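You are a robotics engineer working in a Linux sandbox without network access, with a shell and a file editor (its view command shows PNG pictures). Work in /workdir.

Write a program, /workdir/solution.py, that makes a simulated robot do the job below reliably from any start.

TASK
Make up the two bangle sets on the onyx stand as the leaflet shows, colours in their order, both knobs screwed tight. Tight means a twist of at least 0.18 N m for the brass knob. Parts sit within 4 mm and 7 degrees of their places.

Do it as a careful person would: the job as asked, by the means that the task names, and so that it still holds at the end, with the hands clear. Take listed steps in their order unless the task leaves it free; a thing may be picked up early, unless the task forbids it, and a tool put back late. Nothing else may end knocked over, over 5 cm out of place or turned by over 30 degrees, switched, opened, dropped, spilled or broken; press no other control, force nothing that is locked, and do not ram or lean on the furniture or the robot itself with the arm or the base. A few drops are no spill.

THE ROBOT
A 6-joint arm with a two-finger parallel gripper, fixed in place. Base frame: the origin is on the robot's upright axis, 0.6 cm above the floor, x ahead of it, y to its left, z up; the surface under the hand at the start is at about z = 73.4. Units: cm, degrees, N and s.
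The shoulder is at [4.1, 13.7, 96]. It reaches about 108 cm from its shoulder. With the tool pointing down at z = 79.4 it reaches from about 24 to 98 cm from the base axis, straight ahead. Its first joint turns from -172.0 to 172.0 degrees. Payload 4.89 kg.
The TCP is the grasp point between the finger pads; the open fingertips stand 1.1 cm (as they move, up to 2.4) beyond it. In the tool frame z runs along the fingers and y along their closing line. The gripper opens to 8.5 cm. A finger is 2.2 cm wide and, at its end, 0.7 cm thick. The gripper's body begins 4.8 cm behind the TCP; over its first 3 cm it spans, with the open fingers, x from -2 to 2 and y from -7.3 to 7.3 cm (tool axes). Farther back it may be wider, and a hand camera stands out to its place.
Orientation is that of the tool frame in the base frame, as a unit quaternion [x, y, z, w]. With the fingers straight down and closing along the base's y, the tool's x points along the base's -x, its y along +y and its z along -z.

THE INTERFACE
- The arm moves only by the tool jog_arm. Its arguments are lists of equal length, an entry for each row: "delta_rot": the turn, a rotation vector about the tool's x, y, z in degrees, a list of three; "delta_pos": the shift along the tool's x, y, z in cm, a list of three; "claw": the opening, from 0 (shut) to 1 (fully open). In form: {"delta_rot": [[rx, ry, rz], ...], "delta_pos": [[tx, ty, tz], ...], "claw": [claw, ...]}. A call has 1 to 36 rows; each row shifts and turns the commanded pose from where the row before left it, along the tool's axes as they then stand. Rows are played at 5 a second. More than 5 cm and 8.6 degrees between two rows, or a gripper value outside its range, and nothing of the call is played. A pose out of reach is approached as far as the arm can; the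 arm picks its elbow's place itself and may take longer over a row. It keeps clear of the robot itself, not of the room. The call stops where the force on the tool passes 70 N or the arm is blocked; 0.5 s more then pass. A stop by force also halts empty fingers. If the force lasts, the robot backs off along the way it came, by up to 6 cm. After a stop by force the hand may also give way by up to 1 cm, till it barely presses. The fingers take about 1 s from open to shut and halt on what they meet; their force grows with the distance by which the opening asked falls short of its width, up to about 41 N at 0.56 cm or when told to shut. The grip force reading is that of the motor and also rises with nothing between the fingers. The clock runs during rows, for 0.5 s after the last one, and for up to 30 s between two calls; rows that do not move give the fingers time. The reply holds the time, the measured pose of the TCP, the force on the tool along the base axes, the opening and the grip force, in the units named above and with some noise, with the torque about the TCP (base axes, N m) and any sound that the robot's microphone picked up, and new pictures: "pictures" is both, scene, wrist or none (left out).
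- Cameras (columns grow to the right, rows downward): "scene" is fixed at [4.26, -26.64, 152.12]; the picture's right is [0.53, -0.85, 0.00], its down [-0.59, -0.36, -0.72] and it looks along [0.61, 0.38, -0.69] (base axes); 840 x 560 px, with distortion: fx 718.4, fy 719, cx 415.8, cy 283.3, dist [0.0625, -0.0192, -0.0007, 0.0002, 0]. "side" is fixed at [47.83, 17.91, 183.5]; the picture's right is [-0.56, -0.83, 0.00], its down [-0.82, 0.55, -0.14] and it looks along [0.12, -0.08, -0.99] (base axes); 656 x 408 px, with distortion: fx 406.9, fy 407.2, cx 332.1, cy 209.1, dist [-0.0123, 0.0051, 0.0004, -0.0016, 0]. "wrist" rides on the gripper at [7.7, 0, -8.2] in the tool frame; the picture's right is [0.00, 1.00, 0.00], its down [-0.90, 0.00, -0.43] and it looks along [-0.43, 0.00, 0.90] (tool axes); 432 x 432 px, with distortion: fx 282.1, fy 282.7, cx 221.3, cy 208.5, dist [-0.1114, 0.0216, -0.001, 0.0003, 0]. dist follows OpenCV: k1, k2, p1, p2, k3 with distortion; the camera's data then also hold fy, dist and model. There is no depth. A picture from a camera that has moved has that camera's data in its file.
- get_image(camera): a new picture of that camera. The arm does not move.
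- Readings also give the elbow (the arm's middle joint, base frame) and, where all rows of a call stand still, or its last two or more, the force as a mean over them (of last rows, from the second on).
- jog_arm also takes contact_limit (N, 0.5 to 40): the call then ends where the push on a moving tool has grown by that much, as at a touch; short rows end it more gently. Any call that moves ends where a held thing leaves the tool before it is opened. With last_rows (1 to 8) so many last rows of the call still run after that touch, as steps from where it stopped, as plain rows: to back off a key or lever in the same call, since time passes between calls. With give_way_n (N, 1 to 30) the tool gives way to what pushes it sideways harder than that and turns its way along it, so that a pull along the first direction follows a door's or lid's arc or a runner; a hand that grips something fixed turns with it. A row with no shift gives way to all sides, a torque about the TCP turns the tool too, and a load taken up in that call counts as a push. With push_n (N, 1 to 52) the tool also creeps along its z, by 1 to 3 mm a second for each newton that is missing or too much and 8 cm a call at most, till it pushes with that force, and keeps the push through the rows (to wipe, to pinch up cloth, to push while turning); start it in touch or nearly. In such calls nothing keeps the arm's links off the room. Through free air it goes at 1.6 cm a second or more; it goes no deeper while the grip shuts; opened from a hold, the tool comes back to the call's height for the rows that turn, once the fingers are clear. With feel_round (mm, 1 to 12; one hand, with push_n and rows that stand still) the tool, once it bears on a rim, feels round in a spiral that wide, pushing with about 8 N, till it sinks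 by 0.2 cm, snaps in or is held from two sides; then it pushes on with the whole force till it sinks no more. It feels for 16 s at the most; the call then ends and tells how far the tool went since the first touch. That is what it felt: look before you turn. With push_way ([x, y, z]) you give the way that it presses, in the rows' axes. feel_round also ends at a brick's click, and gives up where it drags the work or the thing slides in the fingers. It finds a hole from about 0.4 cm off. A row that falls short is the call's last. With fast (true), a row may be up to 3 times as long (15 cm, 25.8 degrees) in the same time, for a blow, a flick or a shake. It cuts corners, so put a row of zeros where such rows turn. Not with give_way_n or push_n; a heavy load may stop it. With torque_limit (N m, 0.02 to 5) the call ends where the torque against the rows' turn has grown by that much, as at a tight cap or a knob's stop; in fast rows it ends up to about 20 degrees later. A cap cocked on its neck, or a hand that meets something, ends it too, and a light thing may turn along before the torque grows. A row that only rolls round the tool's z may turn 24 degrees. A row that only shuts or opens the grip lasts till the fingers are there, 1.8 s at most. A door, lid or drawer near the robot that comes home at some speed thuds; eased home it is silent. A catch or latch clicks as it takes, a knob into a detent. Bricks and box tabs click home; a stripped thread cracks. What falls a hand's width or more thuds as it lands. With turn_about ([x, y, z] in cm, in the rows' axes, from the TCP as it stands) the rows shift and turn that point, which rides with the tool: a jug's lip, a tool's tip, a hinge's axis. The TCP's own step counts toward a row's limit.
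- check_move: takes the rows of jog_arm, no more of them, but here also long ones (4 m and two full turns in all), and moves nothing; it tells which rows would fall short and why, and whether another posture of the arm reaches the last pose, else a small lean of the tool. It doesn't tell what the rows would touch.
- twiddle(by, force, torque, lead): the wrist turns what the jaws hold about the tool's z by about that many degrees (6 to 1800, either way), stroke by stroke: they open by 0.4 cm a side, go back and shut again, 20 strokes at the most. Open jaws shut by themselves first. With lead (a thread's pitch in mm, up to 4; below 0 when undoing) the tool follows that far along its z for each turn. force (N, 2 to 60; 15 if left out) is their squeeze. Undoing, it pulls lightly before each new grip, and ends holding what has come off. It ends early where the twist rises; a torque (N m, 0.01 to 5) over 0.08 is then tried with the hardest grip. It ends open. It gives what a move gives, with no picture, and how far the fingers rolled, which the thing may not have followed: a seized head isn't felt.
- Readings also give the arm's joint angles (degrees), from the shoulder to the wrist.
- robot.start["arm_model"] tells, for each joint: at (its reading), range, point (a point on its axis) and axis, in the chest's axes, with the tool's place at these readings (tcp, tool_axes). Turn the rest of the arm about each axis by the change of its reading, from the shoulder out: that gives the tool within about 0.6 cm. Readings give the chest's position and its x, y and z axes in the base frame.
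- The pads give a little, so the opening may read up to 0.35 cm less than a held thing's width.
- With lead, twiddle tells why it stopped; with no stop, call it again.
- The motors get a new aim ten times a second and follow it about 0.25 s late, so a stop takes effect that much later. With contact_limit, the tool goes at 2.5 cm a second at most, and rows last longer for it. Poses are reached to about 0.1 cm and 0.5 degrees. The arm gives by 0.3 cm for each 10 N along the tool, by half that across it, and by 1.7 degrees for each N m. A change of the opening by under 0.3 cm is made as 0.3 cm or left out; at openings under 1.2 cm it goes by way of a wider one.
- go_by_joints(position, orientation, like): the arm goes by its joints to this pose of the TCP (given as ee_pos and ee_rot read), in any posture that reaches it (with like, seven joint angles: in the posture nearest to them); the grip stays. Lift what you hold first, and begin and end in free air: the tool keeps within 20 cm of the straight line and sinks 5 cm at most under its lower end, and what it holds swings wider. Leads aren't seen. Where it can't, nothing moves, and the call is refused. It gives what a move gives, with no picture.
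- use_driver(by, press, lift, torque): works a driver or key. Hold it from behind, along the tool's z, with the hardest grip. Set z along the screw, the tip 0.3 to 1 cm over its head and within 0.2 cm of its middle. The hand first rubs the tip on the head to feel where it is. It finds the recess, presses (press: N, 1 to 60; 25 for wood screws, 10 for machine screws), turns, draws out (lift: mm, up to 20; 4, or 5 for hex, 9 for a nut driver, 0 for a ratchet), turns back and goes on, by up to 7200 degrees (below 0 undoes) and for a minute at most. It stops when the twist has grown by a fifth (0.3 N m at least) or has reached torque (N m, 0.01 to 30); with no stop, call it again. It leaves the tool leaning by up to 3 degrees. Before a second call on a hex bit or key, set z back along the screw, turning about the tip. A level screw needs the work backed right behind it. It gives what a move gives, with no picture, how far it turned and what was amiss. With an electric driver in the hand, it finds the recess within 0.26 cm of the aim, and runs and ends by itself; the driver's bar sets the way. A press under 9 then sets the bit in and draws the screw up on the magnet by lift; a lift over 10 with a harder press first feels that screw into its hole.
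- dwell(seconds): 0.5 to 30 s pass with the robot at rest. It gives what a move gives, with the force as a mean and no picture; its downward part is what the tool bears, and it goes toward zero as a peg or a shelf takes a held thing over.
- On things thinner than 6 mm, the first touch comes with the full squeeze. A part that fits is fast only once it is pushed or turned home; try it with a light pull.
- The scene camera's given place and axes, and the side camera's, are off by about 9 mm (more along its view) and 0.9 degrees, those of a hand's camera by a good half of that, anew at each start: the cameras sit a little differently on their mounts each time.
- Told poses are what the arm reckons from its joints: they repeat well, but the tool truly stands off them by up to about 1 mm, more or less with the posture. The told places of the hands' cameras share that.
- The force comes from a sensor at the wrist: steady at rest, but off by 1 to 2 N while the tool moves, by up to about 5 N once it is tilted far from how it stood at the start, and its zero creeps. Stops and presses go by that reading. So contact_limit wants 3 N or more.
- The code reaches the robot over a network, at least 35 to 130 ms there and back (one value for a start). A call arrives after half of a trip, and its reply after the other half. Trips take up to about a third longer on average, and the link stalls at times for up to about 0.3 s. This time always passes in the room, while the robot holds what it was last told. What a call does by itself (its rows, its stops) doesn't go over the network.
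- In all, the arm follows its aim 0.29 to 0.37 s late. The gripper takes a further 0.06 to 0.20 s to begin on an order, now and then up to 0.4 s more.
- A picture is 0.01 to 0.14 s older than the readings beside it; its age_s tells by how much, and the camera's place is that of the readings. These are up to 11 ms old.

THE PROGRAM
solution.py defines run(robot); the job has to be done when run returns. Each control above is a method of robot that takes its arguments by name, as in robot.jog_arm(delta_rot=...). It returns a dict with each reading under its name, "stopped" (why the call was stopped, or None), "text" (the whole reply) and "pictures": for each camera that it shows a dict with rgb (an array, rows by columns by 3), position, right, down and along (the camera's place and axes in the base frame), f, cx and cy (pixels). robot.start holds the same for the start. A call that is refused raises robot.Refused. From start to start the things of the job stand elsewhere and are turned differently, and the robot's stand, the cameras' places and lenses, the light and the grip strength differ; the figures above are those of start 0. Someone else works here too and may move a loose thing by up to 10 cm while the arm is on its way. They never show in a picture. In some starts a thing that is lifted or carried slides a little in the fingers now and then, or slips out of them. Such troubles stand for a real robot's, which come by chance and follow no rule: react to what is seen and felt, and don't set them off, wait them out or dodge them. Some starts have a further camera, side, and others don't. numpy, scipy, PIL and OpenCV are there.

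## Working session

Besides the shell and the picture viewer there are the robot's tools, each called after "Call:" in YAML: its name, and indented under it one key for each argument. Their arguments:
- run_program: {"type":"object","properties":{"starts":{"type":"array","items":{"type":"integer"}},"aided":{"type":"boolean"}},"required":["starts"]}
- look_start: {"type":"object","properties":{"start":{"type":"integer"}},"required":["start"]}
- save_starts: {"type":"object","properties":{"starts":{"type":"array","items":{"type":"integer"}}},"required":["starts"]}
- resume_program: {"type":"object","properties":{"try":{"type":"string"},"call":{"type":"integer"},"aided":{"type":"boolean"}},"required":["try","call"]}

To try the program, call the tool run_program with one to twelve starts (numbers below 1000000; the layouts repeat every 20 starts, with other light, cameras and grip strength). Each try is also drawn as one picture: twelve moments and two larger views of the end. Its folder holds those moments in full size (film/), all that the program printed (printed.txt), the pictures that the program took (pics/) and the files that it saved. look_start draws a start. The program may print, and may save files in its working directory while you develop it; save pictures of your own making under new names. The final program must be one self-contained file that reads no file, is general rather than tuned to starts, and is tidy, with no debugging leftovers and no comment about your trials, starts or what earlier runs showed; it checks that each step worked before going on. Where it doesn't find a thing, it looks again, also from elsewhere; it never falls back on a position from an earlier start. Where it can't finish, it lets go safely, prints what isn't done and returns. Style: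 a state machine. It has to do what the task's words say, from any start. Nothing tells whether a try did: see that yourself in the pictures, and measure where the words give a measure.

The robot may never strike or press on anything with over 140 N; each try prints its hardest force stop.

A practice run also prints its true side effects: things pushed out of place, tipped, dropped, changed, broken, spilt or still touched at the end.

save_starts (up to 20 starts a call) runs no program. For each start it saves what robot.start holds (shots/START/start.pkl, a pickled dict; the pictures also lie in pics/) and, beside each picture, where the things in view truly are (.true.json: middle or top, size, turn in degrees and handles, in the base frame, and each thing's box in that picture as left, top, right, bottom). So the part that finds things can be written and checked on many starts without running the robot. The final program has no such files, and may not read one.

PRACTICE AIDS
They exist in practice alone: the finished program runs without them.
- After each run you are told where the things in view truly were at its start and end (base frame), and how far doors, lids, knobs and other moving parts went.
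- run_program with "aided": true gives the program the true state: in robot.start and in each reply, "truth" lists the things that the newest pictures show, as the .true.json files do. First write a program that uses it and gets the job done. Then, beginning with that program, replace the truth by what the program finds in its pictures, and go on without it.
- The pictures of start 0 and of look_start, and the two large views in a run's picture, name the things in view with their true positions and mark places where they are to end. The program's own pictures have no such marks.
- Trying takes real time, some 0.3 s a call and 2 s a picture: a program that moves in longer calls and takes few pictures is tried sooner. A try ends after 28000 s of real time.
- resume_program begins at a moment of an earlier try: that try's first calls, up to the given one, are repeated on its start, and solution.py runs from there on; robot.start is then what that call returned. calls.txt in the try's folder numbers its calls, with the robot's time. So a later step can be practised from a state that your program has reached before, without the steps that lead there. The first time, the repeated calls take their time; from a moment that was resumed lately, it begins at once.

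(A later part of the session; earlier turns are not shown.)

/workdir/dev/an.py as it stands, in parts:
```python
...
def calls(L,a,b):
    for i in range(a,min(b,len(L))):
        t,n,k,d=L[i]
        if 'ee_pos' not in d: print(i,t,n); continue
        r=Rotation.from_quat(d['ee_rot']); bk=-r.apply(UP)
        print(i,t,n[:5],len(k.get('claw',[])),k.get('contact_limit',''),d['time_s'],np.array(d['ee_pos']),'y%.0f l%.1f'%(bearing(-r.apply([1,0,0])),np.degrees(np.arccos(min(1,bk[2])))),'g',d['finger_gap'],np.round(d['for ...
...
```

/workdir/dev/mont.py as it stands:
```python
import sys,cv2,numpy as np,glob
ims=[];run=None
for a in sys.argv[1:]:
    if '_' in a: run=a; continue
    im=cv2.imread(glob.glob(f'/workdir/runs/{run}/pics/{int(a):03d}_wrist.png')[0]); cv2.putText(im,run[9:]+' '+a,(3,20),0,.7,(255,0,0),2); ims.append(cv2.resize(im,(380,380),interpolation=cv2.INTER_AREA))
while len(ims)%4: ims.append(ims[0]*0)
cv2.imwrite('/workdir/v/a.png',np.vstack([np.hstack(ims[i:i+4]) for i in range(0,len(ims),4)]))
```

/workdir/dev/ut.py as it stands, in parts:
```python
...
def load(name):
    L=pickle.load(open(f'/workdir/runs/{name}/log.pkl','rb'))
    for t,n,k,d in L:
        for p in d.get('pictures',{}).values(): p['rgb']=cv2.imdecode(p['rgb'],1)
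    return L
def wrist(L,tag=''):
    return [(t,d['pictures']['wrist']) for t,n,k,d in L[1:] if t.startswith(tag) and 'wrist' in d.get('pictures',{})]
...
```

Call:
run_program:
  starts: [2004,2112,2213,2314,2415,2516]

```text
start 2004: the program ran to its end; ended at 1138 s after 520 calls; force stops 0; side effects: none; picture: runs/026_start2004/film.png
truly, at the start (base frame, cm): onyx bangle stand middle [69.8, -39.5, 81.0], turned 33.0 degrees; velvet roll middle [87.8, -15.6, 79.2], turned 64.0 degrees; gold stone bangle middle [80.7, -23.1, 75.4], turned 64.0 degrees; red stone bangle middle [55.1, -17.9, 75.2], turned -43.0 degrees; white stone bangle middle [96.2, -8.3, 75.2], turned -50.0 degrees; white stone bangle middle [88.1, -3.3, 75.2], turned -20.0 degrees; red stone bangle middle [64.6, -11.2, 75.2], turned 177.0 degrees; gold stone bangle middle [72.9, -16.3, 75.4], turned -44.0 degrees; velvet roll middle [49.4, -60.9, 79.2], turned 6.0 degrees; blue stone bangle middle [55.5, -33.8, 75.4], turned -43.0 degrees; pink stone bangle middle [39.9, -52.1, 75.2], turned -145.0 degrees; green stone bangle middle [65.2, -24.9, 75.2], turned -151.0 degrees; green stone bangle middle [31.6, -45.9, 75.2], turned 147.0 degrees; pink stone bangle middle [44.7, -37.5, 75.2], turned -166.0 degrees; blue stone bangle middle [54.7, -53.4, 75.4], turned 161.0 degrees; brass knob middle [89.0, -28.9, 75.9], turned -30.0 degrees
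truly, at the end (base frame, cm): onyx bangle stand middle [69.8, -39.4, 81.0], turned 33.0 degrees; velvet roll middle [65.0, -42.7, 81.6], turned -47.0 degrees; gold stone bangle middle [74.6, -36.3, 77.8], turned 35.0 degrees; red stone bangle middle [74.6, -36.3, 82.9], turned 56.0 degrees; white stone bangle middle [74.7, -36.2, 81.6], turned 177.0 degrees; white stone bangle middle [74.6, -36.2, 80.4], turned -125.0 degrees; red stone bangle middle [74.7, -36.0, 79.2], turned 159.0 degrees; gold stone bangle middle [74.6, -36.3, 84.3], turned -77.0 degrees; velvet roll middle [74.6, -36.2, 81.6], turned 29.0 degrees; blue stone bangle middle [65.0, -42.6, 84.3], turned -54.0 degrees; pink stone bangle middle [65.1, -42.6, 79.2], turned -104.0 degrees; green stone bangle middle [65.0, -42.6, 80.4], turned -173.0 degrees; green stone bangle middle [65.0, -42.7, 81.6], turned -45.0 degrees; pink stone bangle middle [64.9, -42.5, 82.9], turned -44.0 degrees; blue stone bangle middle [65.0, -42.7, 77.7], turned 163.0 degrees; brass knob middle [74.6, -36.2, 87.5], turned 35.0 degrees
Both sets are made up, and both knobs are tight

start 2112: the program ran to its end; ended at 1172 s after 522 calls; force stops 0; side effects: none; picture: runs/026_start2112/film.png
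truly, at the start (base frame, cm): onyx bangle stand middle [57.2, -34.4, 80.5], turned -146.0 degrees; velvet roll middle [72.9, -9.5, 78.7], turned -60.0 degrees; gold stone bangle middle [87.4, -30.0, 74.9], turned -88.0 degrees; red stone bangle middle [65.3, -18.4, 74.7], turned 32.0 degrees; white stone bangle middle [86.5, -18.7, 74.7], turned -90.0 degrees; white stone bangle middle [51.8, -20.0, 74.7], turned -167.0 degrees; red stone bangle middle [79.3, -4.7, 74.7], turned -34.0 degrees; gold stone bangle middle [61.7, -10.6, 74.9], turned -124.0 degrees; velvet roll middle [18.9, -45.0, 78.7], turned -167.0 degrees; blue stone bangle middle [34.3, -48.4, 74.9], turned -60.0 degrees; pink stone bangle middle [31.5, -39.1, 74.7], turned -11.0 degrees; green stone bangle middle [38.0, -23.9, 74.7], turned 123.0 degrees; green stone bangle middle [67.1, -44.3, 74.7], turned 16.0 degrees; pink stone bangle middle [42.2, -31.3, 74.7], turned -147.0 degrees; blue stone bangle middle [38.0, -62.8, 74.9], turned 162.0 degrees; brass knob middle [76.0, -24.5, 75.4], turned 27.0 degrees
truly, at the end (base frame, cm): onyx bangle stand middle [57.1, -34.3, 80.5], turned -146.0 degrees; velvet roll middle [62.0, -31.2, 81.1], turned -97.0 degrees; gold stone bangle middle [62.0, -31.2, 83.8], turned -70.0 degrees; red stone bangle middle [62.1, -31.1, 78.7], turned 35.0 degrees; white stone bangle middle [62.0, -31.2, 81.1], turned -124.0 degrees; white stone bangle middle [62.1, -31.2, 79.9], turned -124.0 degrees; red stone bangle middle [62.0, -31.2, 82.4], turned -76.0 degrees; gold stone bangle middle [62.1, -31.2, 77.3], turned -139.0 degrees; velvet roll middle [52.3, -37.5, 81.1], turned 167.0 degrees; blue stone bangle middle [52.3, -37.6, 77.2], turned -43.0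 degrees; pink stone bangle middle [52.4, -37.5, 78.7], turned 20.0 degrees; green stone bangle middle [52.4, -37.5, 79.9], turned -73.0 degrees; green stone bangle middle [52.4, -37.6, 81.1], turned 50.0 degrees; pink stone bangle middle [52.4, -37.6, 82.4], turned -177.0 degrees; blue stone bangle middle [52.3, -37.6, 83.8], turned -165.0 degrees; brass knob middle [62.0, -31.1, 87.0], turned 72.0 degrees
Both sets are made up, and both knobs are tight

start 2213: the program ran to its end; ended at 1204 s after 514 calls; force stops 0; side effects: none; picture: runs/026_start2213/film.png
truly, at the start (base frame, cm): onyx bangle stand middle [64.0, -18.8, 79.5], turned -123.0 degrees; velvet roll middle [88.2, 4.8, 77.7], turned 26.0 degrees; gold stone bangle middle [76.9, 19.7, 73.9], turned 45.0 degrees; red stone bangle middle [61.4, 1.5, 73.7], turned 19.0 degrees; white stone bangle middle [66.0, 24.4, 73.7], turned 41.0 degrees; white stone bangle middle [71.4, -3.3, 73.7], turned 129.0 degrees; red stone bangle middle [67.5, 10.4, 73.7], turned -16.0 degrees; gold stone bangle middle [102.3, -7.2, 73.9], turned 169.0 degrees; velvet roll middle [49.1, -38.6, 77.7], turned 19.0 degrees; blue stone bangle middle [51.5, -9.7, 73.9], turned 9.0 degrees; pink stone bangle middle [38.5, -29.6, 73.7], turned -74.0 degrees; green stone bangle middle [73.0, -30.4, 73.7], turned 31.0 degrees; green stone bangle middle [36.4, -39.8, 73.7], turned 101.0 degrees; pink stone bangle middle [42.8, -48.9, 73.7], turned -18.0 degrees; blue stone bangle middle [49.8, -20.8, 73.9], turned 1.0 degrees; brass knob middle [81.1, -6.2, 74.4], turned -167.0 degrees
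truly, at the end (base frame, cm): onyx bangle stand middle [64.0, -18.8, 79.5], turned -123.0 degrees; velvet roll middle [60.9, -23.7, 80.1], turned -46.0 degrees; gold stone bangle middle [67.2, -14.0, 82.8], turned 7.0 degrees; red stone bangle middle [67.1, -14.0, 81.4], turned -61.0 degrees; white stone bangle middle [67.1, -13.9, 80.1], turned -47.0 degrees; white stone bangle middle [67.1, -13.9, 78.9], turned -173.0 degrees; red stone bangle middle [67.2, -14.0, 77.7], turned -90.0 degrees; gold stone bangle middle [67.2, -13.9, 76.3], turned 126.0 degrees; velvet roll middle [67.1, -13.9, 80.1], turned 42.0 degrees; blue stone bangle middle [60.8, -23.7, 82.8], turned 5.0 degrees; pink stone bangle middle [60.9, -23.7, 77.7], turned 91.0 degrees; green stone bangle middle [60.8, -23.7, 80.1], turned 48.0 degrees; green stone bangle middle [60.9, -23.7, 78.9], turned -148.0 degrees; pink stone bangle middle [60.9, -23.7, 81.4], turned 16.0 degrees; blue stone bangle middle [60.9, -23.7, 76.3], turned 11.0 degrees; brass knob middle [60.9, -23.7, 86.0], turned -115.0 degrees
Both sets are made up, and both knobs are tight

start 2314: the program ran to its end; ended at 1207 s after 551 calls; force stops 0; side effects: none; picture: runs/026_start2314/film.png
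truly, at the start (base frame, cm): onyx bangle stand middle [60.8, -52.8, 80.6], turned -106.0 degrees; velvet roll middle [66.1, -26.3, 78.8], turned 41.0 degrees; gold stone bangle middle [53.4, -25.0, 75.0], turned 60.0 degrees; red stone bangle middle [59.3, -17.4, 74.9], turned -114.0 degrees; white stone bangle middle [82.1, -26.5, 74.8], turned 140.0 degrees; white stone bangle middle [70.1, -36.7, 74.8], turned 108.0 degrees; red stone bangle middle [69.1, -13.9, 74.9], turned 119.0 degrees; gold stone bangle middle [45.9, -30.0, 75.0], turned -65.0 degrees; velvet roll middle [46.7, -67.6, 78.8], turned 31.0 degrees; blue stone bangle middle [41.7, -45.3, 75.0], turned -101.0 degrees; pink stone bangle middle [38.7, -59.4, 74.9], turned 0.0 degrees; green stone bangle middle [25.5, -54.3, 74.8], turned 59.0 degrees; green stone bangle middle [28.7, -67.1, 74.8], turned 114.0 degrees; pink stone bangle middle [18.3, -62.0, 74.9], turned -165.0 degrees; blue stone bangle middle [52.0, -39.6, 75.0], turned -148.0 degrees; brass knob middle [87.7, -39.8, 75.5], turned -75.0 degrees
truly, at the end (base frame, cm): onyx bangle stand middle [60.8, -52.7, 80.6], turned -106.0 degrees; velvet roll middle [59.2, -58.3, 81.2], turned 60.0 degrees; gold stone bangle middle [62.5, -47.2, 84.0], turned 87.0 degrees; red stone bangle middle [62.4, -47.1, 78.9], turned -93.0 degrees; white stone bangle middle [62.5, -47.1, 81.3], turned 153.0 degrees; white stone bangle middle [62.5, -47.0, 80.1], turned 147.0 degrees; red stone bangle middle [62.6, -47.1, 82.5], turned 83.0 degrees; gold stone bangle middle [62.5, -47.1, 77.4], turned 89.0 degrees; velvet roll middle [62.4, -47.1, 81.2], turned 69.0 degrees; blue stone bangle middle [59.4, -58.3, 84.0], turned -52.0 degrees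; pink stone bangle middle [59.4, -58.3, 78.9], turned 59.0 degrees; green stone bangle middle [59.4, -58.3, 81.3], turned -98.0 degrees; green stone bangle middle [59.4, -58.3, 80.1], turned 163.0 degrees; pink stone bangle middle [59.3, -58.3, 82.5], turned -119.0 degrees; blue stone bangle middle [59.2, -58.2, 77.4], turned -143.0 degrees; brass knob middle [62.4, -47.1, 87.1], turned -21.0 degrees
FIT: stopped in row 6: the held thing left the tool; the commanded pose is now the measured one
Both sets are made up, and both knobs are tight

start 2415: the program ran to its end; ended at 1239 s after 544 calls; force stops 0; side effects: none; picture: runs/026_start2415/film.png
truly, at the start (base frame, cm): onyx bangle stand middle [58.6, -48.4, 80.8], turned -50.0 degrees; velvet roll middle [89.1, -47.8, 79.0], turned -112.0 degrees; gold stone bangle middle [67.0, -23.4, 75.2], turned 17.0 degrees; red stone bangle middle [48.8, -23.9, 75.0], turned -61.0 degrees; white stone bangle middle [82.3, -22.4, 75.0], turned 10.0 degrees; white stone bangle middle [58.0, -28.6, 75.0], turned -173.0 degrees; red stone bangle middle [72.7, -14.9, 75.0], turned 154.0 degrees; gold stone bangle middle [64.8, -36.9, 75.2], turned 69.0 degrees; velvet roll middle [28.6, -59.7, 79.0], turned -87.0 degrees; blue stone bangle middle [45.9, -35.3, 75.2], turned -100.0 degrees; pink stone bangle middle [32.4, -47.5, 75.0], turned -159.0 degrees; green stone bangle middle [21.7, -53.7, 75.0], turned 25.0 degrees; green stone bangle middle [31.3, -73.5, 75.0], turned 167.0 degrees; pink stone bangle middle [21.6, -67.8, 75.0], turned -156.0 degrees; blue stone bangle middle [47.8, -60.1, 75.2], turned 93.0 degrees; brass knob middle [72.8, -43.8, 75.7], turned -59.0 degrees
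truly, at the end (base frame, cm): onyx bangle stand middle [58.6, -48.3, 80.8], turned -50.0 degrees; velvet roll middle [54.9, -43.8, 81.4], turned 124.0 degrees; gold stone bangle middle [55.0, -43.8, 84.1], turned -90.0 degrees; red stone bangle middle [54.8, -43.7, 79.0], turned -156.0 degrees; white stone bangle middle [55.0, -43.9, 81.4], turned 166.0 degrees; white stone bangle middle [55.0, -43.9, 80.2], turned 90.0 degrees; red stone bangle middle [55.0, -43.8, 82.7], turned 22.0 degrees; gold stone bangle middle [54.9, -43.8, 77.6], turned 33.0 degrees; velvet roll middle [62.3, -52.8, 81.4], turned -146.0 degrees; blue stone bangle middle [62.2, -52.9, 84.1], turned 176.0 degrees; pink stone bangle middle [62.3, -52.8, 79.0], turned -89.0 degrees; green stone bangle middle [62.4, -52.8, 80.2], turned -59.0 degrees; green stone bangle middle [62.3, -52.8, 81.4], turned 108.0 degrees; pink stone bangle middle [62.3, -52.8, 82.7], turned 151.0 degrees; blue stone bangle middle [62.3, -52.9, 77.5], turned 16.0 degrees; brass knob middle [62.3, -52.8, 87.3], turned 7.0 degrees
Both sets are made up, and both knobs are tight

start 2516: the program ran to its end; ended at 1095 s after 494 calls; force stops 0; side effects: none; picture: runs/026_start2516/film.png
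truly, at the start (base frame, cm): onyx bangle stand middle [49.9, -45.8, 80.0], turned -146.0 degrees; velvet roll middle [69.8, -42.1, 78.2], turned 154.0 degrees; gold stone bangle middle [63.2, -31.0, 74.4], turned 56.0 degrees; red stone bangle middle [41.7, -31.8, 74.3], turned 98.0 degrees; white stone bangle middle [74.4, -31.3, 74.2], turned 17.0 degrees; white stone bangle middle [68.5, -12.3, 74.2], turned -167.0 degrees; red stone bangle middle [58.5, -19.8, 74.3], turned -16.0 degrees; gold stone bangle middle [82.7, -26.6, 74.4], turned 47.0 degrees; velvet roll middle [64.7, -52.6, 78.2], turned -23.0 degrees; blue stone bangle middle [41.9, -69.1, 74.4], turned -45.0 degrees; pink stone bangle middle [33.2, -35.2, 74.3], turned -48.0 degrees; green stone bangle middle [23.0, -47.3, 74.2], turned 123.0 degrees; green stone bangle middle [14.9, -50.0, 74.2], turned -167.0 degrees; pink stone bangle middle [33.9, -59.2, 74.3], turned -48.0 degrees; blue stone bangle middle [28.4, -70.5, 74.4], turned 113.0 degrees; brass knob middle [48.2, -59.5, 74.9], turned 133.0 degrees
truly, at the end (base frame, cm): onyx bangle stand middle [50.0, -45.7, 80.0], turned -146.0 degrees; velvet roll middle [54.8, -42.5, 80.6], turned 142.0 degrees; gold stone bangle middle [54.8, -42.6, 83.4], turned 56.0 degrees; red stone bangle middle [54.8, -42.5, 81.9], turned -140.0 degrees; white stone bangle middle [54.6, -42.5, 79.5], turned -5.0 degrees; white stone bangle middle [54.9, -42.5, 80.7], turned 55.0 degrees; red stone bangle middle [54.9, -42.6, 78.2], turned -23.0 degrees; gold stone bangle middle [54.8, -42.5, 76.8], turned -8.0 degrees; velvet roll middle [45.2, -49.0, 80.6], turned -12.0 degrees; blue stone bangle middle [45.2, -49.0, 76.8], turned -30.0 degrees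; pink stone bangle middle [45.1, -49.0, 81.9], turned 130.0 degrees; green stone bangle middle [45.2, -49.0, 80.7], turned -162.0 degrees; green stone bangle middle [45.2, -49.0, 79.5], turned 174.0 degrees; pink stone bangle middle [45.2, -49.0, 78.2], turned -29.0 degrees; blue stone bangle middle [45.2, -49.0, 83.4], turned 140.0 degrees; brass knob middle [45.2, -49.0, 86.5], turned 179.0 degrees
Both sets are made up, and both knobs are tight
```

```bash
cd /workdir; md5sum solution.py solution_v4.py dev/sol.py; ls runs | tail -8; cd runs; cat > ../dev/seq.py <<'E'
import sys,glob,json,re
for n in sys.argv[1:]:
    C=[l.split() for l in open(n+'/calls.txt') if l[:1].isdigit()]
    # jog calls between each picture and the next picture/twiddle
    out=[];k=0
    for c in C:
        if c[-1]=='jog_arm': k+=1
        elif c[-1]=='get_image': out.append(str(k)); k=0
        elif c[-1]=='twiddle': out.append(f'{k}T'); k=0
    print(n,' '.join(out))
E
python ../dev/seq.py 026_*; for n in 026_start2314; do python - $n <<'E'
import sys,glob,json
n=sys.argv[1]
fs=sorted(glob.glob(n+'/pics/*wrist.json')); print(n,len(fs))
print(' '.join('%s:%.0f'%(f.split('/')[-1][:3],json.load(open(f))['position'][2]) for f in fs))
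E
done
```

```text
ff032bd722efbd001f38876bd0e2da40  solution.py
ff032bd722efbd001f38876bd0e2da40  solution_v4.py
ff032bd722efbd001f38876bd0e2da40  dev/sol.py
024_start1004
025_start1004
026_start2004
026_start2112
026_start2213
026_start2314
026_start2415
026_start2516
026_start2004 0 0 0 1 1 1 1 1 1 1 1 1 1 8 1 1 1 1 1 1 1 1 3 4 10 1 2 4 10 1 2 5 8 1 2 5 7 2 2 5 8 1 2 5 8 1 2 5 11 1 2 7 7 1 2 7 8 1 2 5 8 1 2 2 4 9 1 2 6 11 1 2 4 8 1 3 5 8 1 2 6 8T 1T 1T 1T 2 5 1 2 7 8T 1T 1T 1T 2
026_start2112 0 0 0 1 1 1 1 1 1 1 1 1 1 6 1 1 1 1 1 1 1 1 2 4 7 1 2 4 9 1 3 6 8 1 2 5 10 1 2 6 8 1 2 7 12 1 2 5 8 1 2 2 5 9 1 2 7 9 1 2 7 8 1 2 5 9 1 2 6 7 1 2 6 7 1 2 5 10 1 2 5 10T 1T 1T 1T 2 5 3 5 8T 1T 1T 1T 2
026_start2213 0 0 0 1 1 1 1 1 1 1 1 1 1 6 1 1 1 1 1 1 1 1 3 4 9 1 2 6 8 1 2 11 2 6 7 1 2 5 7 1 2 4 8 1 2 5 8 1 2 4 9 1 3 4 9 1 3 5 7 1 2 4 7 1 2 4 8 1 2 4 7 1 2 6 8 1 3 4 10 1 2 6 7T 1T 1T 1T 2 5 3 5 8T 1T 1T 1T 2
026_start2314 0 0 0 1 1 1 1 1 1 1 1 1 1 6 1 1 1 1 1 1 1 1 2 6 12 1 2 5 12 1 2 2 5 8 1 2 6 7 1 1 2 5 9 1 2 6 10 1 2 5 8 1 2 5 7 1 2 4 7 1 3 5 9 1 3 6 8 1 2 5 7 1 2 5 8 1 2 5 8 1 2 6 1 2 11 2 5 7T 1T 1T 1T 2 5 3 5 8T 1T 1T 1T 2
026_start2415 0 0 0 1 1 1 1 1 1 1 1 1 1 6 1 1 1 1 1 1 1 1 2 13 2 7 9 1 3 4 12 1 3 4 9 1 2 5 7 1 1 2 5 12 1 3 4 11 1 2 5 10 1 2 6 9 1 2 4 12 1 2 5 9 1 2 6 9 1 2 4 8 1 2 5 8 1 2 5 9 1 2 5 9T 1T 1T 1T 2 5 3 4 8T 1T 1T 1T 2
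026_start2516 0 0 0 1 1 1 1 1 1 1 1 1 1 6 1 1 1 1 1 1 1 1 2 4 7 1 2 4 7 1 1 2 4 10 1 2 7 8 1 2 5 8 1 2 4 7 1 2 5 8 1 2 5 7 1 2 5 7 1 2 4 7 2 2 5 7 2 2 4 7 1 2 4 8 1 2 5 7 1 2 7 8T 1T 1T 1T 2 5 3 6 10T 1T 1T 1T 2
026_start2314 91
000:117 003:117 007:112 011:101 015:101 018:101 022:101 025:101 029:101 032:101 036:104 039:110 051:114 054:114 058:114 061:114 065:114 068:114 072:114 075:114 079:100 085:95 095:106 111:100 115:100 121:95 129:107 145:100 149:108 154:100 160:87 168:101 179:100 182:100 188:87 197:100 207:100 210:108 213:100 219:87 227:100 239:100 242:100 248:87 256:100 269:100 272:100 278:87 285:101 296:100 299:100 305:87 312:101 322:100 325:100 330:87 337:100 346:100 350:100 356:87 364:101 375:100 378:100 385:87 393:100 403:100 407:100 412:87 419:100 429:100 432:100 437:87 444:100 455:100 458:100 463:87 471:100 481:100 484:100 489:88 499:106 502:99 507:87 522:100 527:88 534:102 557:100 565:100 571:88 578:101 601:100
```

```bash
cd /workdir/runs; cat > ../dev/ends.py <<'E'
import sys,cv2,numpy as np,glob
ims=[]
for n in sys.argv[1:]:
    if ':' in n: n,k=n.split(':'); f=f'/workdir/runs/{n}/pics/{k}_wrist.png'
    else: f=sorted(glob.glob(f'/workdir/runs/{n}/pics/*wrist.png'),key=lambda p:int(p.split('/')[-1].split('_')[0]))[-1]
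    im=cv2.imread(f); cv2.putText(im,n[9:]+' '+f.split('/')[-1][:3],(3,20),0,.7,(255,0,0),2); ims.append(cv2.resize(im,(380,380),interpolation=cv2.INTER_AREA))
while len(ims)%4: ims.append(ims[0]*0)
cv2.imwrite('/workdir/v/a.png',np.vstack([np.hstack(ims[i:i+4]) for i in range(0,len(ims),4)]))
E
python ../dev/ends.py 026_* 026_start2314:499 026_start2314:507
```

```text
(no output)
```

View /workdir/v/a.png

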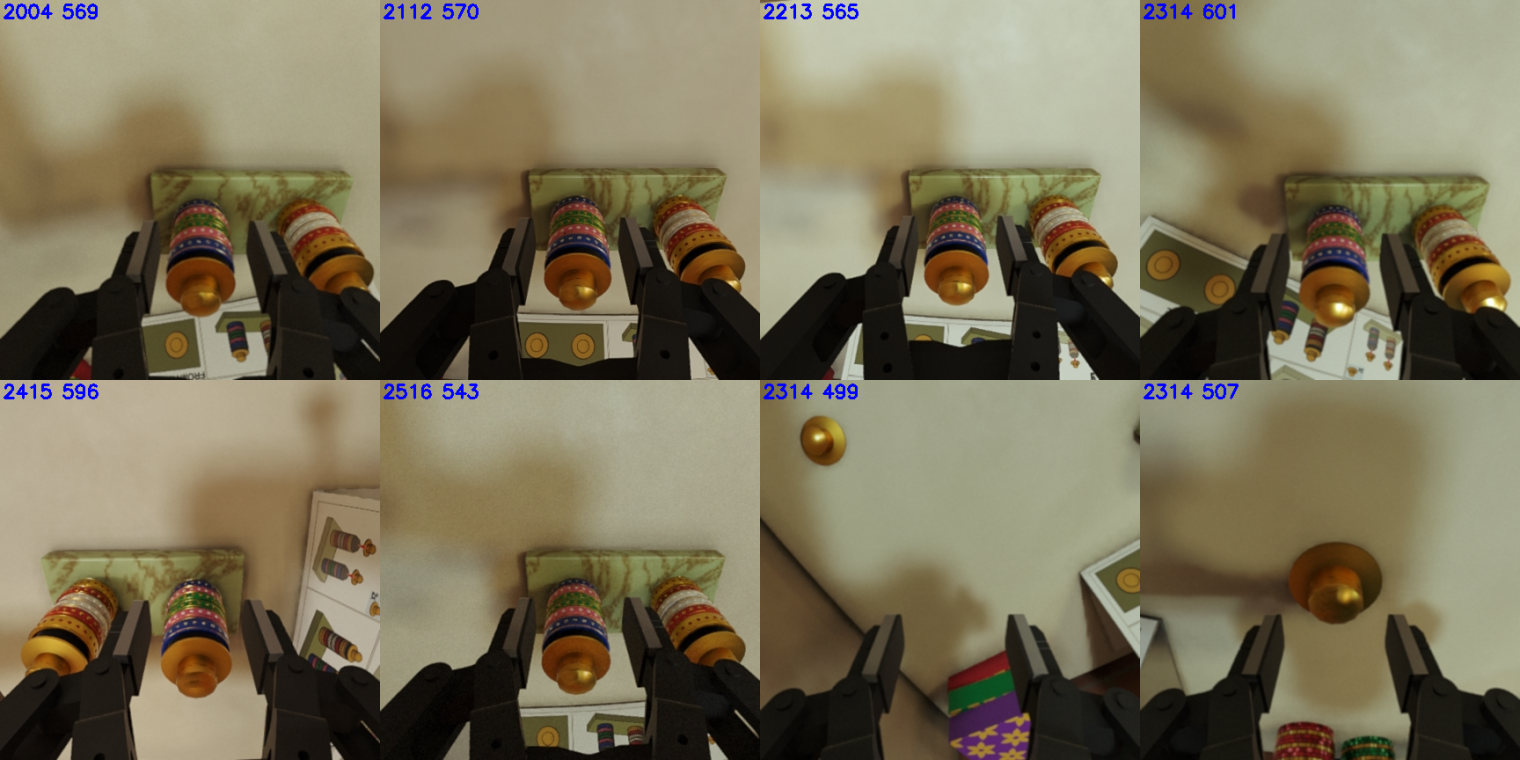

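Call:
run_program:
  starts: [3017,3118,3219,3301,3403,3508]

```text
start 3017: the program ran to its end; ended at 1109 s after 510 calls; force stops 0; side effects: none; picture: runs/027_start3017/film.png
truly, at the start (base frame, cm): onyx bangle stand middle [57.1, -28.6, 80.0], turned -123.0 degrees; velvet roll middle [63.8, 7.6, 78.2], turned 43.0 degrees; gold stone bangle middle [69.2, -9.8, 74.4], turned -150.0 degrees; red stone bangle middle [80.9, -9.6, 74.3], turned 156.0 degrees; white stone bangle middle [59.7, -3.2, 74.2], turned -19.0 degrees; white stone bangle middle [77.0, -17.7, 74.2], turned 146.0 degrees; red stone bangle middle [45.8, -14.0, 74.3], turned 133.0 degrees; gold stone bangle middle [67.6, -33.6, 74.4], turned -147.0 degrees; velvet roll middle [36.2, -40.5, 78.2], turned -154.0 degrees; blue stone bangle middle [28.7, -45.5, 74.4], turned 145.0 degrees; pink stone bangle middle [46.4, -46.3, 74.3], turned -157.0 degrees; green stone bangle middle [38.9, -61.0, 74.2], turned 159.0 degrees; green stone bangle middle [49.0, -63.0, 74.2], turned 171.0 degrees; pink stone bangle middle [41.9, -31.5, 74.3], turned 175.0 degrees; blue stone bangle middle [61.9, -41.8, 74.4], turned 30.0 degrees; brass knob middle [88.7, -17.5, 74.9], turned 55.0 degrees
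truly, at the end (base frame, cm): onyx bangle stand middle [57.2, -28.6, 80.0], turned -123.0 degrees; velvet roll middle [54.0, -33.5, 80.6], turned 17.0 degrees; gold stone bangle middle [60.4, -23.8, 76.8], turned -161.0 degrees; red stone bangle middle [60.2, -23.9, 78.3], turned 118.0 degrees; white stone bangle middle [60.2, -23.8, 79.5], turned -81.0 degrees; white stone bangle middle [60.3, -23.7, 80.7], turned 138.0 degrees; red stone bangle middle [60.4, -23.8, 82.0], turned 153.0 degrees; gold stone bangle middle [60.4, -23.8, 83.4], turned -156.0 degrees; velvet roll middle [60.3, -23.8, 80.6], turned -118.0 degrees; blue stone bangle middle [54.0, -33.4, 76.8], turned -169.0 degrees; pink stone bangle middle [54.0, -33.5, 78.3], turned -112.0 degrees; green stone bangle middle [54.0, -33.5, 80.7], turned -162.0 degrees; green stone bangle middle [54.0, -33.5, 79.5], turned -158.0 degrees; pink stone bangle middle [54.1, -33.6, 82.0], turned 124.0 degrees; blue stone bangle middle [54.1, -33.6, 83.4], turned 0.0 degrees; brass knob middle [60.3, -23.7, 86.5], turned 115.0 degrees
Both sets are made up, and both knobs are tight

start 3118: the program ran to its end; ended at 1198 s after 552 calls; force stops 0; side effects: none; picture: runs/027_start3118/film.png
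truly, at the start (base frame, cm): onyx bangle stand middle [54.1, -44.9, 80.2], turned -129.0 degrees; velvet roll middle [90.4, -40.3, 78.4], turned 119.0 degrees; gold stone bangle middle [85.1, -21.5, 74.6], turned 91.0 degrees; red stone bangle middle [49.8, -27.1, 74.4], turned -53.0 degrees; white stone bangle middle [83.3, -33.3, 74.4], turned -174.0 degrees; white stone bangle middle [63.5, -26.4, 74.4], turned 67.0 degrees; red stone bangle middle [64.7, -10.1, 74.4], turned 31.0 degrees; gold stone bangle middle [71.3, -34.6, 74.6], turned 51.0 degrees; velvet roll middle [38.5, -71.4, 78.4], turned 84.0 degrees; blue stone bangle middle [36.7, -45.8, 74.6], turned -136.0 degrees; pink stone bangle middle [66.6, -50.5, 74.4], turned 141.0 degrees; green stone bangle middle [32.2, -53.2, 74.4], turned -55.0 degrees; green stone bangle middle [42.3, -38.6, 74.4], turned 2.0 degrees; pink stone bangle middle [50.1, -71.0, 74.4], turned 55.0 degrees; blue stone bangle middle [59.6, -60.5, 74.6], turned 105.0 degrees; brass knob middle [77.9, -41.7, 75.1], turned 54.0 degrees
truly, at the end (base frame, cm): onyx bangle stand middle [54.1, -44.9, 80.2], turned -129.0 degrees; velvet roll middle [50.4, -49.4, 80.8], turned 157.0 degrees; gold stone bangle middle [57.8, -40.4, 83.5], turned 16.0 degrees; red stone bangle middle [57.8, -40.4, 82.1], turned -45.0 degrees; white stone bangle middle [57.8, -40.4, 80.8], turned 179.0 degrees; white stone bangle middle [57.7, -40.3, 79.6], turned 63.0 degrees; red stone bangle middle [57.8, -40.3, 78.4], turned -135.0 degrees; gold stone bangle middle [57.8, -40.3, 77.0], turned 39.0 degrees; velvet roll middle [57.7, -40.4, 80.8], turned 119.0 degrees; blue stone bangle middle [50.5, -49.4, 83.5], turned 105.0 degrees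; pink stone bangle middle [50.4, -49.4, 82.1], turned -179.0 degrees; green stone bangle middle [50.4, -49.5, 79.6], turned -2.0 degrees; green stone bangle middle [50.4, -49.4, 80.8], turned 68.0 degrees; pink stone bangle middle [50.4, -49.5, 78.4], turned 88.0 degrees; blue stone bangle middle [50.5, -49.4, 77.0], turned 80.0 degrees; brass knob middle [57.8, -40.4, 86.7], turned 116.0 degrees
FIT: stopped in row 5: the held thing left the tool; the commanded pose is now the measured one
Both sets are made up, and both knobs are tight

start 3219: the program ran to its end; ended at 1177 s after 531 calls; force stops 0; side effects: none; picture: runs/027_start3219/film.png
truly, at the start (base frame, cm): onyx bangle stand middle [58.6, -32.9, 80.4], turned -131.0 degrees; velvet roll middle [63.6, -3.7, 78.6], turned -99.0 degrees; gold stone bangle middle [77.6, -28.5, 74.8], turned -3.0 degrees; red stone bangle middle [58.2, -11.8, 74.6], turned 32.0 degrees; white stone bangle middle [91.2, -12.2, 74.6], turned -25.0 degrees; white stone bangle middle [53.4, -20.4, 74.6], turned -143.0 degrees; red stone bangle middle [73.3, -0.1, 74.6], turned -69.0 degrees; gold stone bangle middle [78.9, -12.5, 74.8], turned 169.0 degrees; velvet roll middle [61.9, -47.5, 78.6], turned -147.0 degrees; blue stone bangle middle [52.8, -53.7, 74.8], turned -149.0 degrees; pink stone bangle middle [40.1, -45.8, 74.6], turned 74.0 degrees; green stone bangle middle [28.1, -58.2, 74.6], turned 83.0 degrees; green stone bangle middle [35.4, -36.3, 74.6], turned -158.0 degrees; pink stone bangle middle [40.4, -61.4, 74.6], turned -71.0 degrees; blue stone bangle middle [43.1, -28.6, 74.8], turned -112.0 degrees; brass knob middle [70.5, -41.6, 75.3], turned 179.0 degrees
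truly, at the end (base frame, cm): onyx bangle stand middle [58.6, -32.9, 80.4], turned -131.0 degrees; velvet roll middle [54.8, -37.3, 81.0], turned -138.0 degrees; gold stone bangle middle [62.4, -28.4, 83.7], turned 3.0 degrees; red stone bangle middle [62.4, -28.4, 82.3], turned 4.0 degrees; white stone bangle middle [62.3, -28.5, 81.0], turned -45.0 degrees; white stone bangle middle [62.5, -28.6, 79.9], turned -117.0 degrees; red stone bangle middle [62.5, -28.5, 78.6], turned -97.0 degrees; gold stone bangle middle [62.5, -28.5, 77.2], turned 147.0 degrees; velvet roll middle [62.4, -28.4, 81.0], turned -167.0 degrees; blue stone bangle middle [54.9, -37.3, 77.2], turned -130.0 degrees; pink stone bangle middle [54.8, -37.4, 78.6], turned 92.0 degrees; green stone bangle middle [54.8, -37.2, 81.0], turned 109.0 degrees; green stone bangle middle [54.9, -37.3, 79.8], turned 6.0 degrees; pink stone bangle middle [55.0, -37.3, 82.3], turned -41.0 degrees; blue stone bangle middle [54.8, -37.3, 83.7], turned 52.0 degrees; brass knob middle [54.9, -37.2, 86.9], turned -142.0 degrees
FIT: stopped in row 5: the held thing left the tool; the commanded pose is now the measured one
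Both sets are made up, and both knobs are tight

start 3301: the program ran to its end; ended at 1281 s after 591 calls; force stops 0; side effects: none; picture: runs/027_start3301/film.png
truly, at the start (base frame, cm): onyx bangle stand middle [64.4, -34.1, 79.6], turned -131.0 degrees; velvet roll middle [83.4, -20.2, 77.8], turned 129.0 degrees; gold stone bangle middle [85.1, -9.3, 74.0], turned 154.0 degrees; red stone bangle middle [71.8, -16.4, 73.9], turned 20.0 degrees; white stone bangle middle [102.1, -37.6, 73.8], turned 73.0 degrees; white stone bangle middle [101.6, -22.2, 73.8], turned -163.0 degrees; red stone bangle middle [80.1, -0.6, 73.9], turned 21.0 degrees; gold stone bangle middle [86.6, -33.6, 74.0], turned -37.0 degrees; velvet roll middle [54.0, -49.5, 77.8], turned 51.0 degrees; blue stone bangle middle [36.2, -60.2, 74.0], turned -50.0 degrees; pink stone bangle middle [65.7, -58.9, 73.9], turned -54.0 degrees; green stone bangle middle [25.3, -51.1, 73.8], turned -131.0 degrees; green stone bangle middle [45.1, -34.6, 73.8], turned 108.0 degrees; pink stone bangle middle [55.4, -70.6, 73.9], turned -48.0 degrees; blue stone bangle middle [46.2, -56.3, 74.0], turned -130.0 degrees; brass knob middle [76.1, -41.4, 74.5], turned 126.0 degrees
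truly, at the end (base frame, cm): onyx bangle stand middle [64.4, -34.1, 79.6], turned -131.0 degrees; velvet roll middle [68.1, -29.7, 80.2], turned 114.0 degrees; gold stone bangle middle [68.2, -29.7, 83.0], turned 131.0 degrees; red stone bangle middle [68.1, -29.6, 81.5], turned -13.0 degrees; white stone bangle middle [68.0, -29.7, 79.1], turned 40.0 degrees; white stone bangle middle [68.3, -29.7, 80.3], turned 177.0 degrees; red stone bangle middle [68.2, -29.7, 77.9], turned -41.0 degrees; gold stone bangle middle [68.1, -29.7, 76.4], turned -12.0 degrees; velvet roll middle [60.6, -38.5, 80.2], turned 68.0 degrees; blue stone bangle middle [60.7, -38.6, 83.0], turned -15.0 degrees; pink stone bangle middle [60.5, -38.5, 77.9], turned -57.0 degrees; green stone bangle middle [60.7, -38.6, 80.3], turned -133.0 degrees; green stone bangle middle [60.8, -38.6, 79.1], turned -97.0 degrees; pink stone bangle middle [60.7, -38.6, 81.5], turned -20.0 degrees; blue stone bangle middle [60.7, -38.6, 76.4], turned -74.0 degrees; brass knob middle [68.2, -29.7, 86.1], turned -169.0 degrees
FIT: the knob has slid in the fingers
SET_DOWN: stopped in row 8: the held thing left the tool; the commanded pose is now the measured one
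FIT: stopped in row 6: the held thing left the tool; the commanded pose is now the measured one
Both sets are made up, and both knobs are tight

start 3403: the program ran to its end; ended at 1340 s after 631 calls; force stops 0; side effects: none; picture: runs/027_start3403/film.png
truly, at the start (base frame, cm): onyx bangle stand middle [43.9, -54.4, 80.8], turned -151.0 degrees; velvet roll middle [56.7, -44.3, 79.0], turned 17.0 degrees; gold stone bangle middle [85.4, -61.9, 75.2], turned -65.0 degrees; red stone bangle middle [42.3, -40.5, 75.1], turned -171.0 degrees; white stone bangle middle [76.2, -35.9, 75.0], turned 120.0 degrees; white stone bangle middle [49.8, -33.6, 75.0], turned -45.0 degrees; red stone bangle middle [62.5, -29.1, 75.1], turned -111.0 degrees; gold stone bangle middle [55.9, -63.4, 75.2], turned 175.0 degrees; velvet roll middle [27.2, -93.3, 79.0], turned -12.0 degrees; blue stone bangle middle [17.5, -52.2, 75.2], turned 129.0 degrees; pink stone bangle middle [46.9, -68.3, 75.1], turned 50.0 degrees; green stone bangle middle [27.5, -47.4, 75.0], turned 23.0 degrees; green stone bangle middle [27.0, -57.0, 75.0], turned 29.0 degrees; pink stone bangle middle [25.6, -68.2, 75.1], turned -57.0 degrees; blue stone bangle middle [19.2, -60.7, 75.2], turned -58.0 degrees; brass knob middle [65.9, -61.6, 75.7], turned -78.0 degrees
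truly, at the end (base frame, cm): onyx bangle stand middle [43.9, -54.3, 80.8], turned -151.0 degrees; velvet roll middle [49.0, -51.5, 81.4], turned 23.0 degrees; gold stone bangle middle [49.0, -51.5, 84.2], turned -81.0 degrees; red stone bangle middle [49.0, -51.5, 82.7], turned -110.0 degrees; white stone bangle middle [49.1, -51.5, 80.3], turned 37.0 degrees; white stone bangle middle [49.0, -51.5, 81.5], turned -25.0 degrees; red stone bangle middle [48.9, -51.4, 79.0], turned 2.0 degrees; gold stone bangle middle [49.0, -51.5, 77.6], turned -135.0 degrees; velvet roll middle [38.9, -57.1, 81.4], turned -8.0 degrees; blue stone bangle middle [38.9, -57.2, 84.2], turned -82.0 degrees; pink stone bangle middle [38.8, -57.1, 82.7], turned 118.0 degrees; green stone bangle middle [38.9, -57.2, 81.5], turned 72.0 degrees; green stone bangle middle [38.8, -57.2, 80.3], turned -9.0 degrees; pink stone bangle middle [39.0, -57.0, 79.0], turned -29.0 degrees; blue stone bangle middle [38.8, -57.2, 77.6], turned -9.0 degrees; brass knob middle [49.0, -51.5, 87.3], turned 4.0 degrees
FIT: stopped in row 4: the held thing left the tool; the commanded pose is now the measured one
Both sets are made up, and both knobs are tight

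start 3508: the program ran to its end; ended at 1364 s after 573 calls; force stops 0; side effects: none; picture: runs/027_start3508/film.png
truly, at the start (base frame, cm): onyx bangle stand middle [58.1, -27.2, 80.0], turned -29.0 degrees; velvet roll middle [80.3, -24.8, 78.2], turned -93.0 degrees; gold stone bangle middle [79.0, 3.8, 74.4], turned -58.0 degrees; red stone bangle middle [60.3, -8.4, 74.2], turned -113.0 degrees; white stone bangle middle [89.1, -5.2, 74.2], turned -122.0 degrees; white stone bangle middle [92.6, -19.7, 74.2], turned 133.0 degrees; red stone bangle middle [73.1, -7.4, 74.2], turned 20.0 degrees; gold stone bangle middle [79.0, -40.2, 74.4], turned -65.0 degrees; velvet roll middle [53.3, -46.0, 78.2], turned -171.0 degrees; blue stone bangle middle [34.8, -41.5, 74.4], turned 106.0 degrees; pink stone bangle middle [69.2, -46.2, 74.2], turned 179.0 degrees; green stone bangle middle [40.1, -29.7, 74.2], turned -1.0 degrees; green stone bangle middle [50.3, -57.0, 74.2], turned 167.0 degrees; pink stone bangle middle [37.4, -60.2, 74.2], turned -60.0 degrees; blue stone bangle middle [47.6, -34.4, 74.4], turned 55.0 degrees; brass knob middle [66.2, -15.6, 74.9], turned -60.0 degrees
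truly, at the end (base frame, cm): onyx bangle stand middle [58.0, -27.3, 80.0], turned -29.0 degrees; velvet roll middle [53.0, -24.4, 80.6], turned -155.0 degrees; gold stone bangle middle [53.1, -24.4, 83.3], turned 170.0 degrees; red stone bangle middle [53.1, -24.5, 81.9], turned 136.0 degrees; white stone bangle middle [53.0, -24.5, 80.6], turned -169.0 degrees; white stone bangle middle [53.0, -24.5, 79.4], turned 35.0 degrees; red stone bangle middle [53.1, -24.3, 78.2], turned -83.0 degrees; gold stone bangle middle [53.0, -24.5, 76.8], turned -132.0 degrees; velvet roll middle [63.0, -30.1, 80.6], turned 125.0 degrees; blue stone bangle middle [63.1, -30.0, 83.3], turned 11.0 degrees; pink stone bangle middle [63.0, -29.9, 78.2], turned 112.0 degrees; green stone bangle middle [62.9, -30.0, 80.6], turned 88.0 degrees; green stone bangle middle [62.9, -30.0, 79.4], turned 112.0 degrees; pink stone bangle middle [63.1, -30.0, 81.9], turned -60.0 degrees; blue stone bangle middle [63.1, -30.2, 76.8], turned -130.0 degrees; brass knob middle [53.0, -24.4, 86.5], turned -2.0 degrees
FIT: stopped in row 6: the held thing left the tool; the commanded pose is now the measured one
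PICK: there is no roll under the hand
Both sets are made up, and both knobs are tight
```

```bash
cd /workdir; cd runs; python ../dev/seq.py 027_*; for n in 027_start3118 027_start3219 027_start3301 027_start3403 027_start3508; do python - $n <<'E'
import sys,glob,json
n=sys.argv[1]
fs=sorted(glob.glob(n+'/pics/*wrist.json')); print(n,len(fs))
print(' '.join('%s:%.0f'%(f.split('/')[-1][:3],json.load(open(f))['position'][2]) for f in fs[20:]))
E
done
```

```text
027_start3017 0 0 0 1 1 1 1 1 1 1 1 1 1 6 1 1 1 1 1 1 1 1 2 4 9 1 2 4 8 1 2 5 11 1 2 6 7 1 2 5 12 1 2 4 7 1 2 5 7 1 2 5 8 1 2 4 9 1 2 4 11 1 2 5 8 1 2 7 8 1 1 2 6 7 1 2 5 9 1 2 7 7T 1T 1T 1T 2 5 2 6 10T 1T 1T 1T 2
027_start3118 0 0 0 1 1 1 1 1 1 1 1 1 1 6 1 1 1 1 1 1 1 1 3 4 7 1 2 13 2 6 1 2 4 11 1 2 5 11 1 2 7 7 1 2 6 9 1 2 5 8 1 2 4 9 1 2 4 8 1 2 4 7 1 2 5 7 1 2 6 11 1 2 5 8 1 2 4 7 1 3 5 9 1 2 6 12T 1T 1T 1T 2 5 2 6 11T 1T 1T 1T 2
027_start3219 0 0 0 1 1 1 1 1 1 1 1 1 1 6 1 1 1 1 1 1 1 1 2 4 8 1 2 5 1 2 4 11 1 2 4 8 1 2 5 9 1 2 5 7 1 3 4 11 1 2 4 7 1 2 4 8 2 2 4 8 1 2 4 9 1 3 7 12 1 3 4 8 1 2 4 8 1 2 7 8 1 2 7 19T 1T 1T 1T 2 5 2 5 7T 1T 1T 1T 2
027_start3301 0 0 0 1 1 1 1 1 1 1 1 1 1 6 1 1 1 1 1 1 1 1 2 4 7 1 2 4 8 1 2 4 7 1 3 5 10 1 2 5 11 2 2 5 11 1 2 13 2 5 8 1 2 7 8 1 2 11 2 5 10 1 2 5 8 1 2 5 10 1 2 4 9 1 2 4 8 1 2 5 8 1 2 5 2 3 1 2 5 9T 1T 1T 1T 2 5 2 7 1 2 7 8T 1T 1T 1T 2
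027_start3403 0 0 0 1 1 1 1 1 1 1 1 1 1 9 1 1 1 1 1 1 1 1 2 5 8 1 1 1 1 1 1 1 1 2 1 1 1 1 1 1 1 2 12 2 4 7 1 2 4 8 1 2 5 8 1 3 4 7 1 2 4 8 1 2 4 8 1 2 5 8 2 2 7 10 2 2 6 9 1 1 2 5 11 1 2 5 10 1 2 11 2 7 7 1 3 5 7 1 2 6 25T 1T 1T 1T 2 5 2 8 1 2 5 8T 1T 1T 1T 2
027_start3508 0 0 0 1 1 1 1 1 1 1 1 1 1 7 1 1 1 1 1 1 1 1 2 5 1 2 2 1 1 1 1 1 1 1 3 6 7 1 3 5 7 1 2 5 11 2 2 4 8 2 2 4 7 1 2 5 7 1 2 4 8 1 2 5 8 1 2 6 8 2 2 4 8 1 2 4 7 1 2 6 9 1 2 4 7 1 3 4 10 1 2 7 7T 1T 1T 1T 1T 2 6 1 2 10 2 6 8T 1T 1T 1T 2
027_start3118 89
079:100 086:94 094:106 104:100 108:98 114:92 133:100 138:94 149:106 152:100 158:94 165:106 179:100 182:100 188:87 196:100 210:100 213:100 219:87 229:100 239:100 242:100 248:86 256:100 268:100 271:100 277:86 285:100 295:100 298:100 304:86 310:100 322:100 325:100 331:86 337:100 348:100 351:100 356:86 362:100 372:100 375:100 381:86 388:100 397:100 400:100 406:86 414:100 428:100 431:100 436:86 443:100 454:100 457:100 462:87 469:100 478:100 481:100 487:86 495:100 506:100 509:100 514:88 523:101 549:100 558:100 563:87 571:100 596:100
027_start3219 87
081:100 087:94 094:106 107:100 110:100 116:94 125:106 129:100 134:94 141:106 156:100 160:100 166:87 173:100 184:100 187:100 193:87 200:100 213:100 216:100 222:86 229:100 239:100 242:100 249:86 255:100 269:100 272:100 278:86 284:100 294:100 297:100 303:86 309:100 320:100 324:100 330:86 336:100 347:100 350:100 355:86 362:100 373:100 376:100 383:86 392:100 407:100 410:100 416:86 422:100 433:100 436:100 441:87 448:100 458:100 461:100 467:87 476:100 486:100 489:100 495:88 504:101 539:100 547:100 552:88 559:101 581:100
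027_start3301 96
081:99 087:94 094:105 105:99 109:99 115:94 122:106 134:99 137:99 143:86 150:100 160:99 163:99 170:86 178:100 192:99 195:99 201:86 208:100 222:99 227:99 232:86 240:100 254:99 257:93 263:80 280:99 286:86 293:100 304:99 307:99 313:86 322:99 333:99 336:96 341:82 357:99 362:86 369:100 382:99 385:99 391:86 398:100 408:99 411:99 417:86 424:99 437:99 440:99 445:86 451:99 463:99 466:99 471:86 478:100 488:99 491:99 496:86 504:100 514:99 517:99 522:87 530:101 534:105 540:105 543:99 548:87 555:101 579:99 588:99 593:87 603:105 606:99 611:87 620:101 643:99
027_start3403 107
085:100 091:95 100:107 112:100 116:114 119:114 123:114 126:114 129:114 133:114 136:114 139:114 144:116 147:116 150:116 154:116 157:116 160:116 164:116 167:98 173:92 190:101 196:95 203:107 213:100 216:100 222:87 228:101 239:100 242:100 248:87 255:101 266:101 269:100 276:87 282:101 292:100 295:100 301:87 307:101 318:100 321:101 326:87 333:101 343:100 346:100 352:87 359:101 370:100 374:100 380:87 389:101 402:100 406:100 411:87 420:101 431:100 434:109 437:100 443:87 450:101 464:100 467:100 472:87 479:101 492:101 495:96 500:83 515:100 520:87 530:101 539:100 542:100 548:87 556:101 565:100 568:100 573:88 582:101 621:100 630:100 635:88 646:106 649:100 654:88 661:102 684:100
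027_start3508 99
082:100 088:94 098:106 101:100 107:94 112:106 116:108 119:108 123:108 126:108 130:108 133:108 137:100 143:94 153:106 163:100 166:99 173:94 181:106 191:100 194:100 200:86 208:100 222:100 227:100 232:86 239:100 250:100 254:100 260:86 266:100 276:100 279:100 285:86 292:100 302:100 305:100 310:86 317:100 327:100 331:100 336:86 343:100 354:100 357:100 363:86 371:100 382:100 386:100 391:86 397:100 408:100 411:100 416:86 423:100 432:100 435:100 441:86 449:100 460:100 464:100 469:86 475:100 484:100 488:100 494:86 500:100 513:100 516:100 521:88 530:101 555:100 564:108 567:95 573:85 586:100 591:87 599:101 622:100
```

```bash
cd /workdir/runs; python ../dev/mont.py 027_start3118 138 149 027_start3219 116 125 027_start3508 88 98 107 112 027_start3301 522 530 534 540 593 603 027_start3403 635 646
```

```text
(no output)
```

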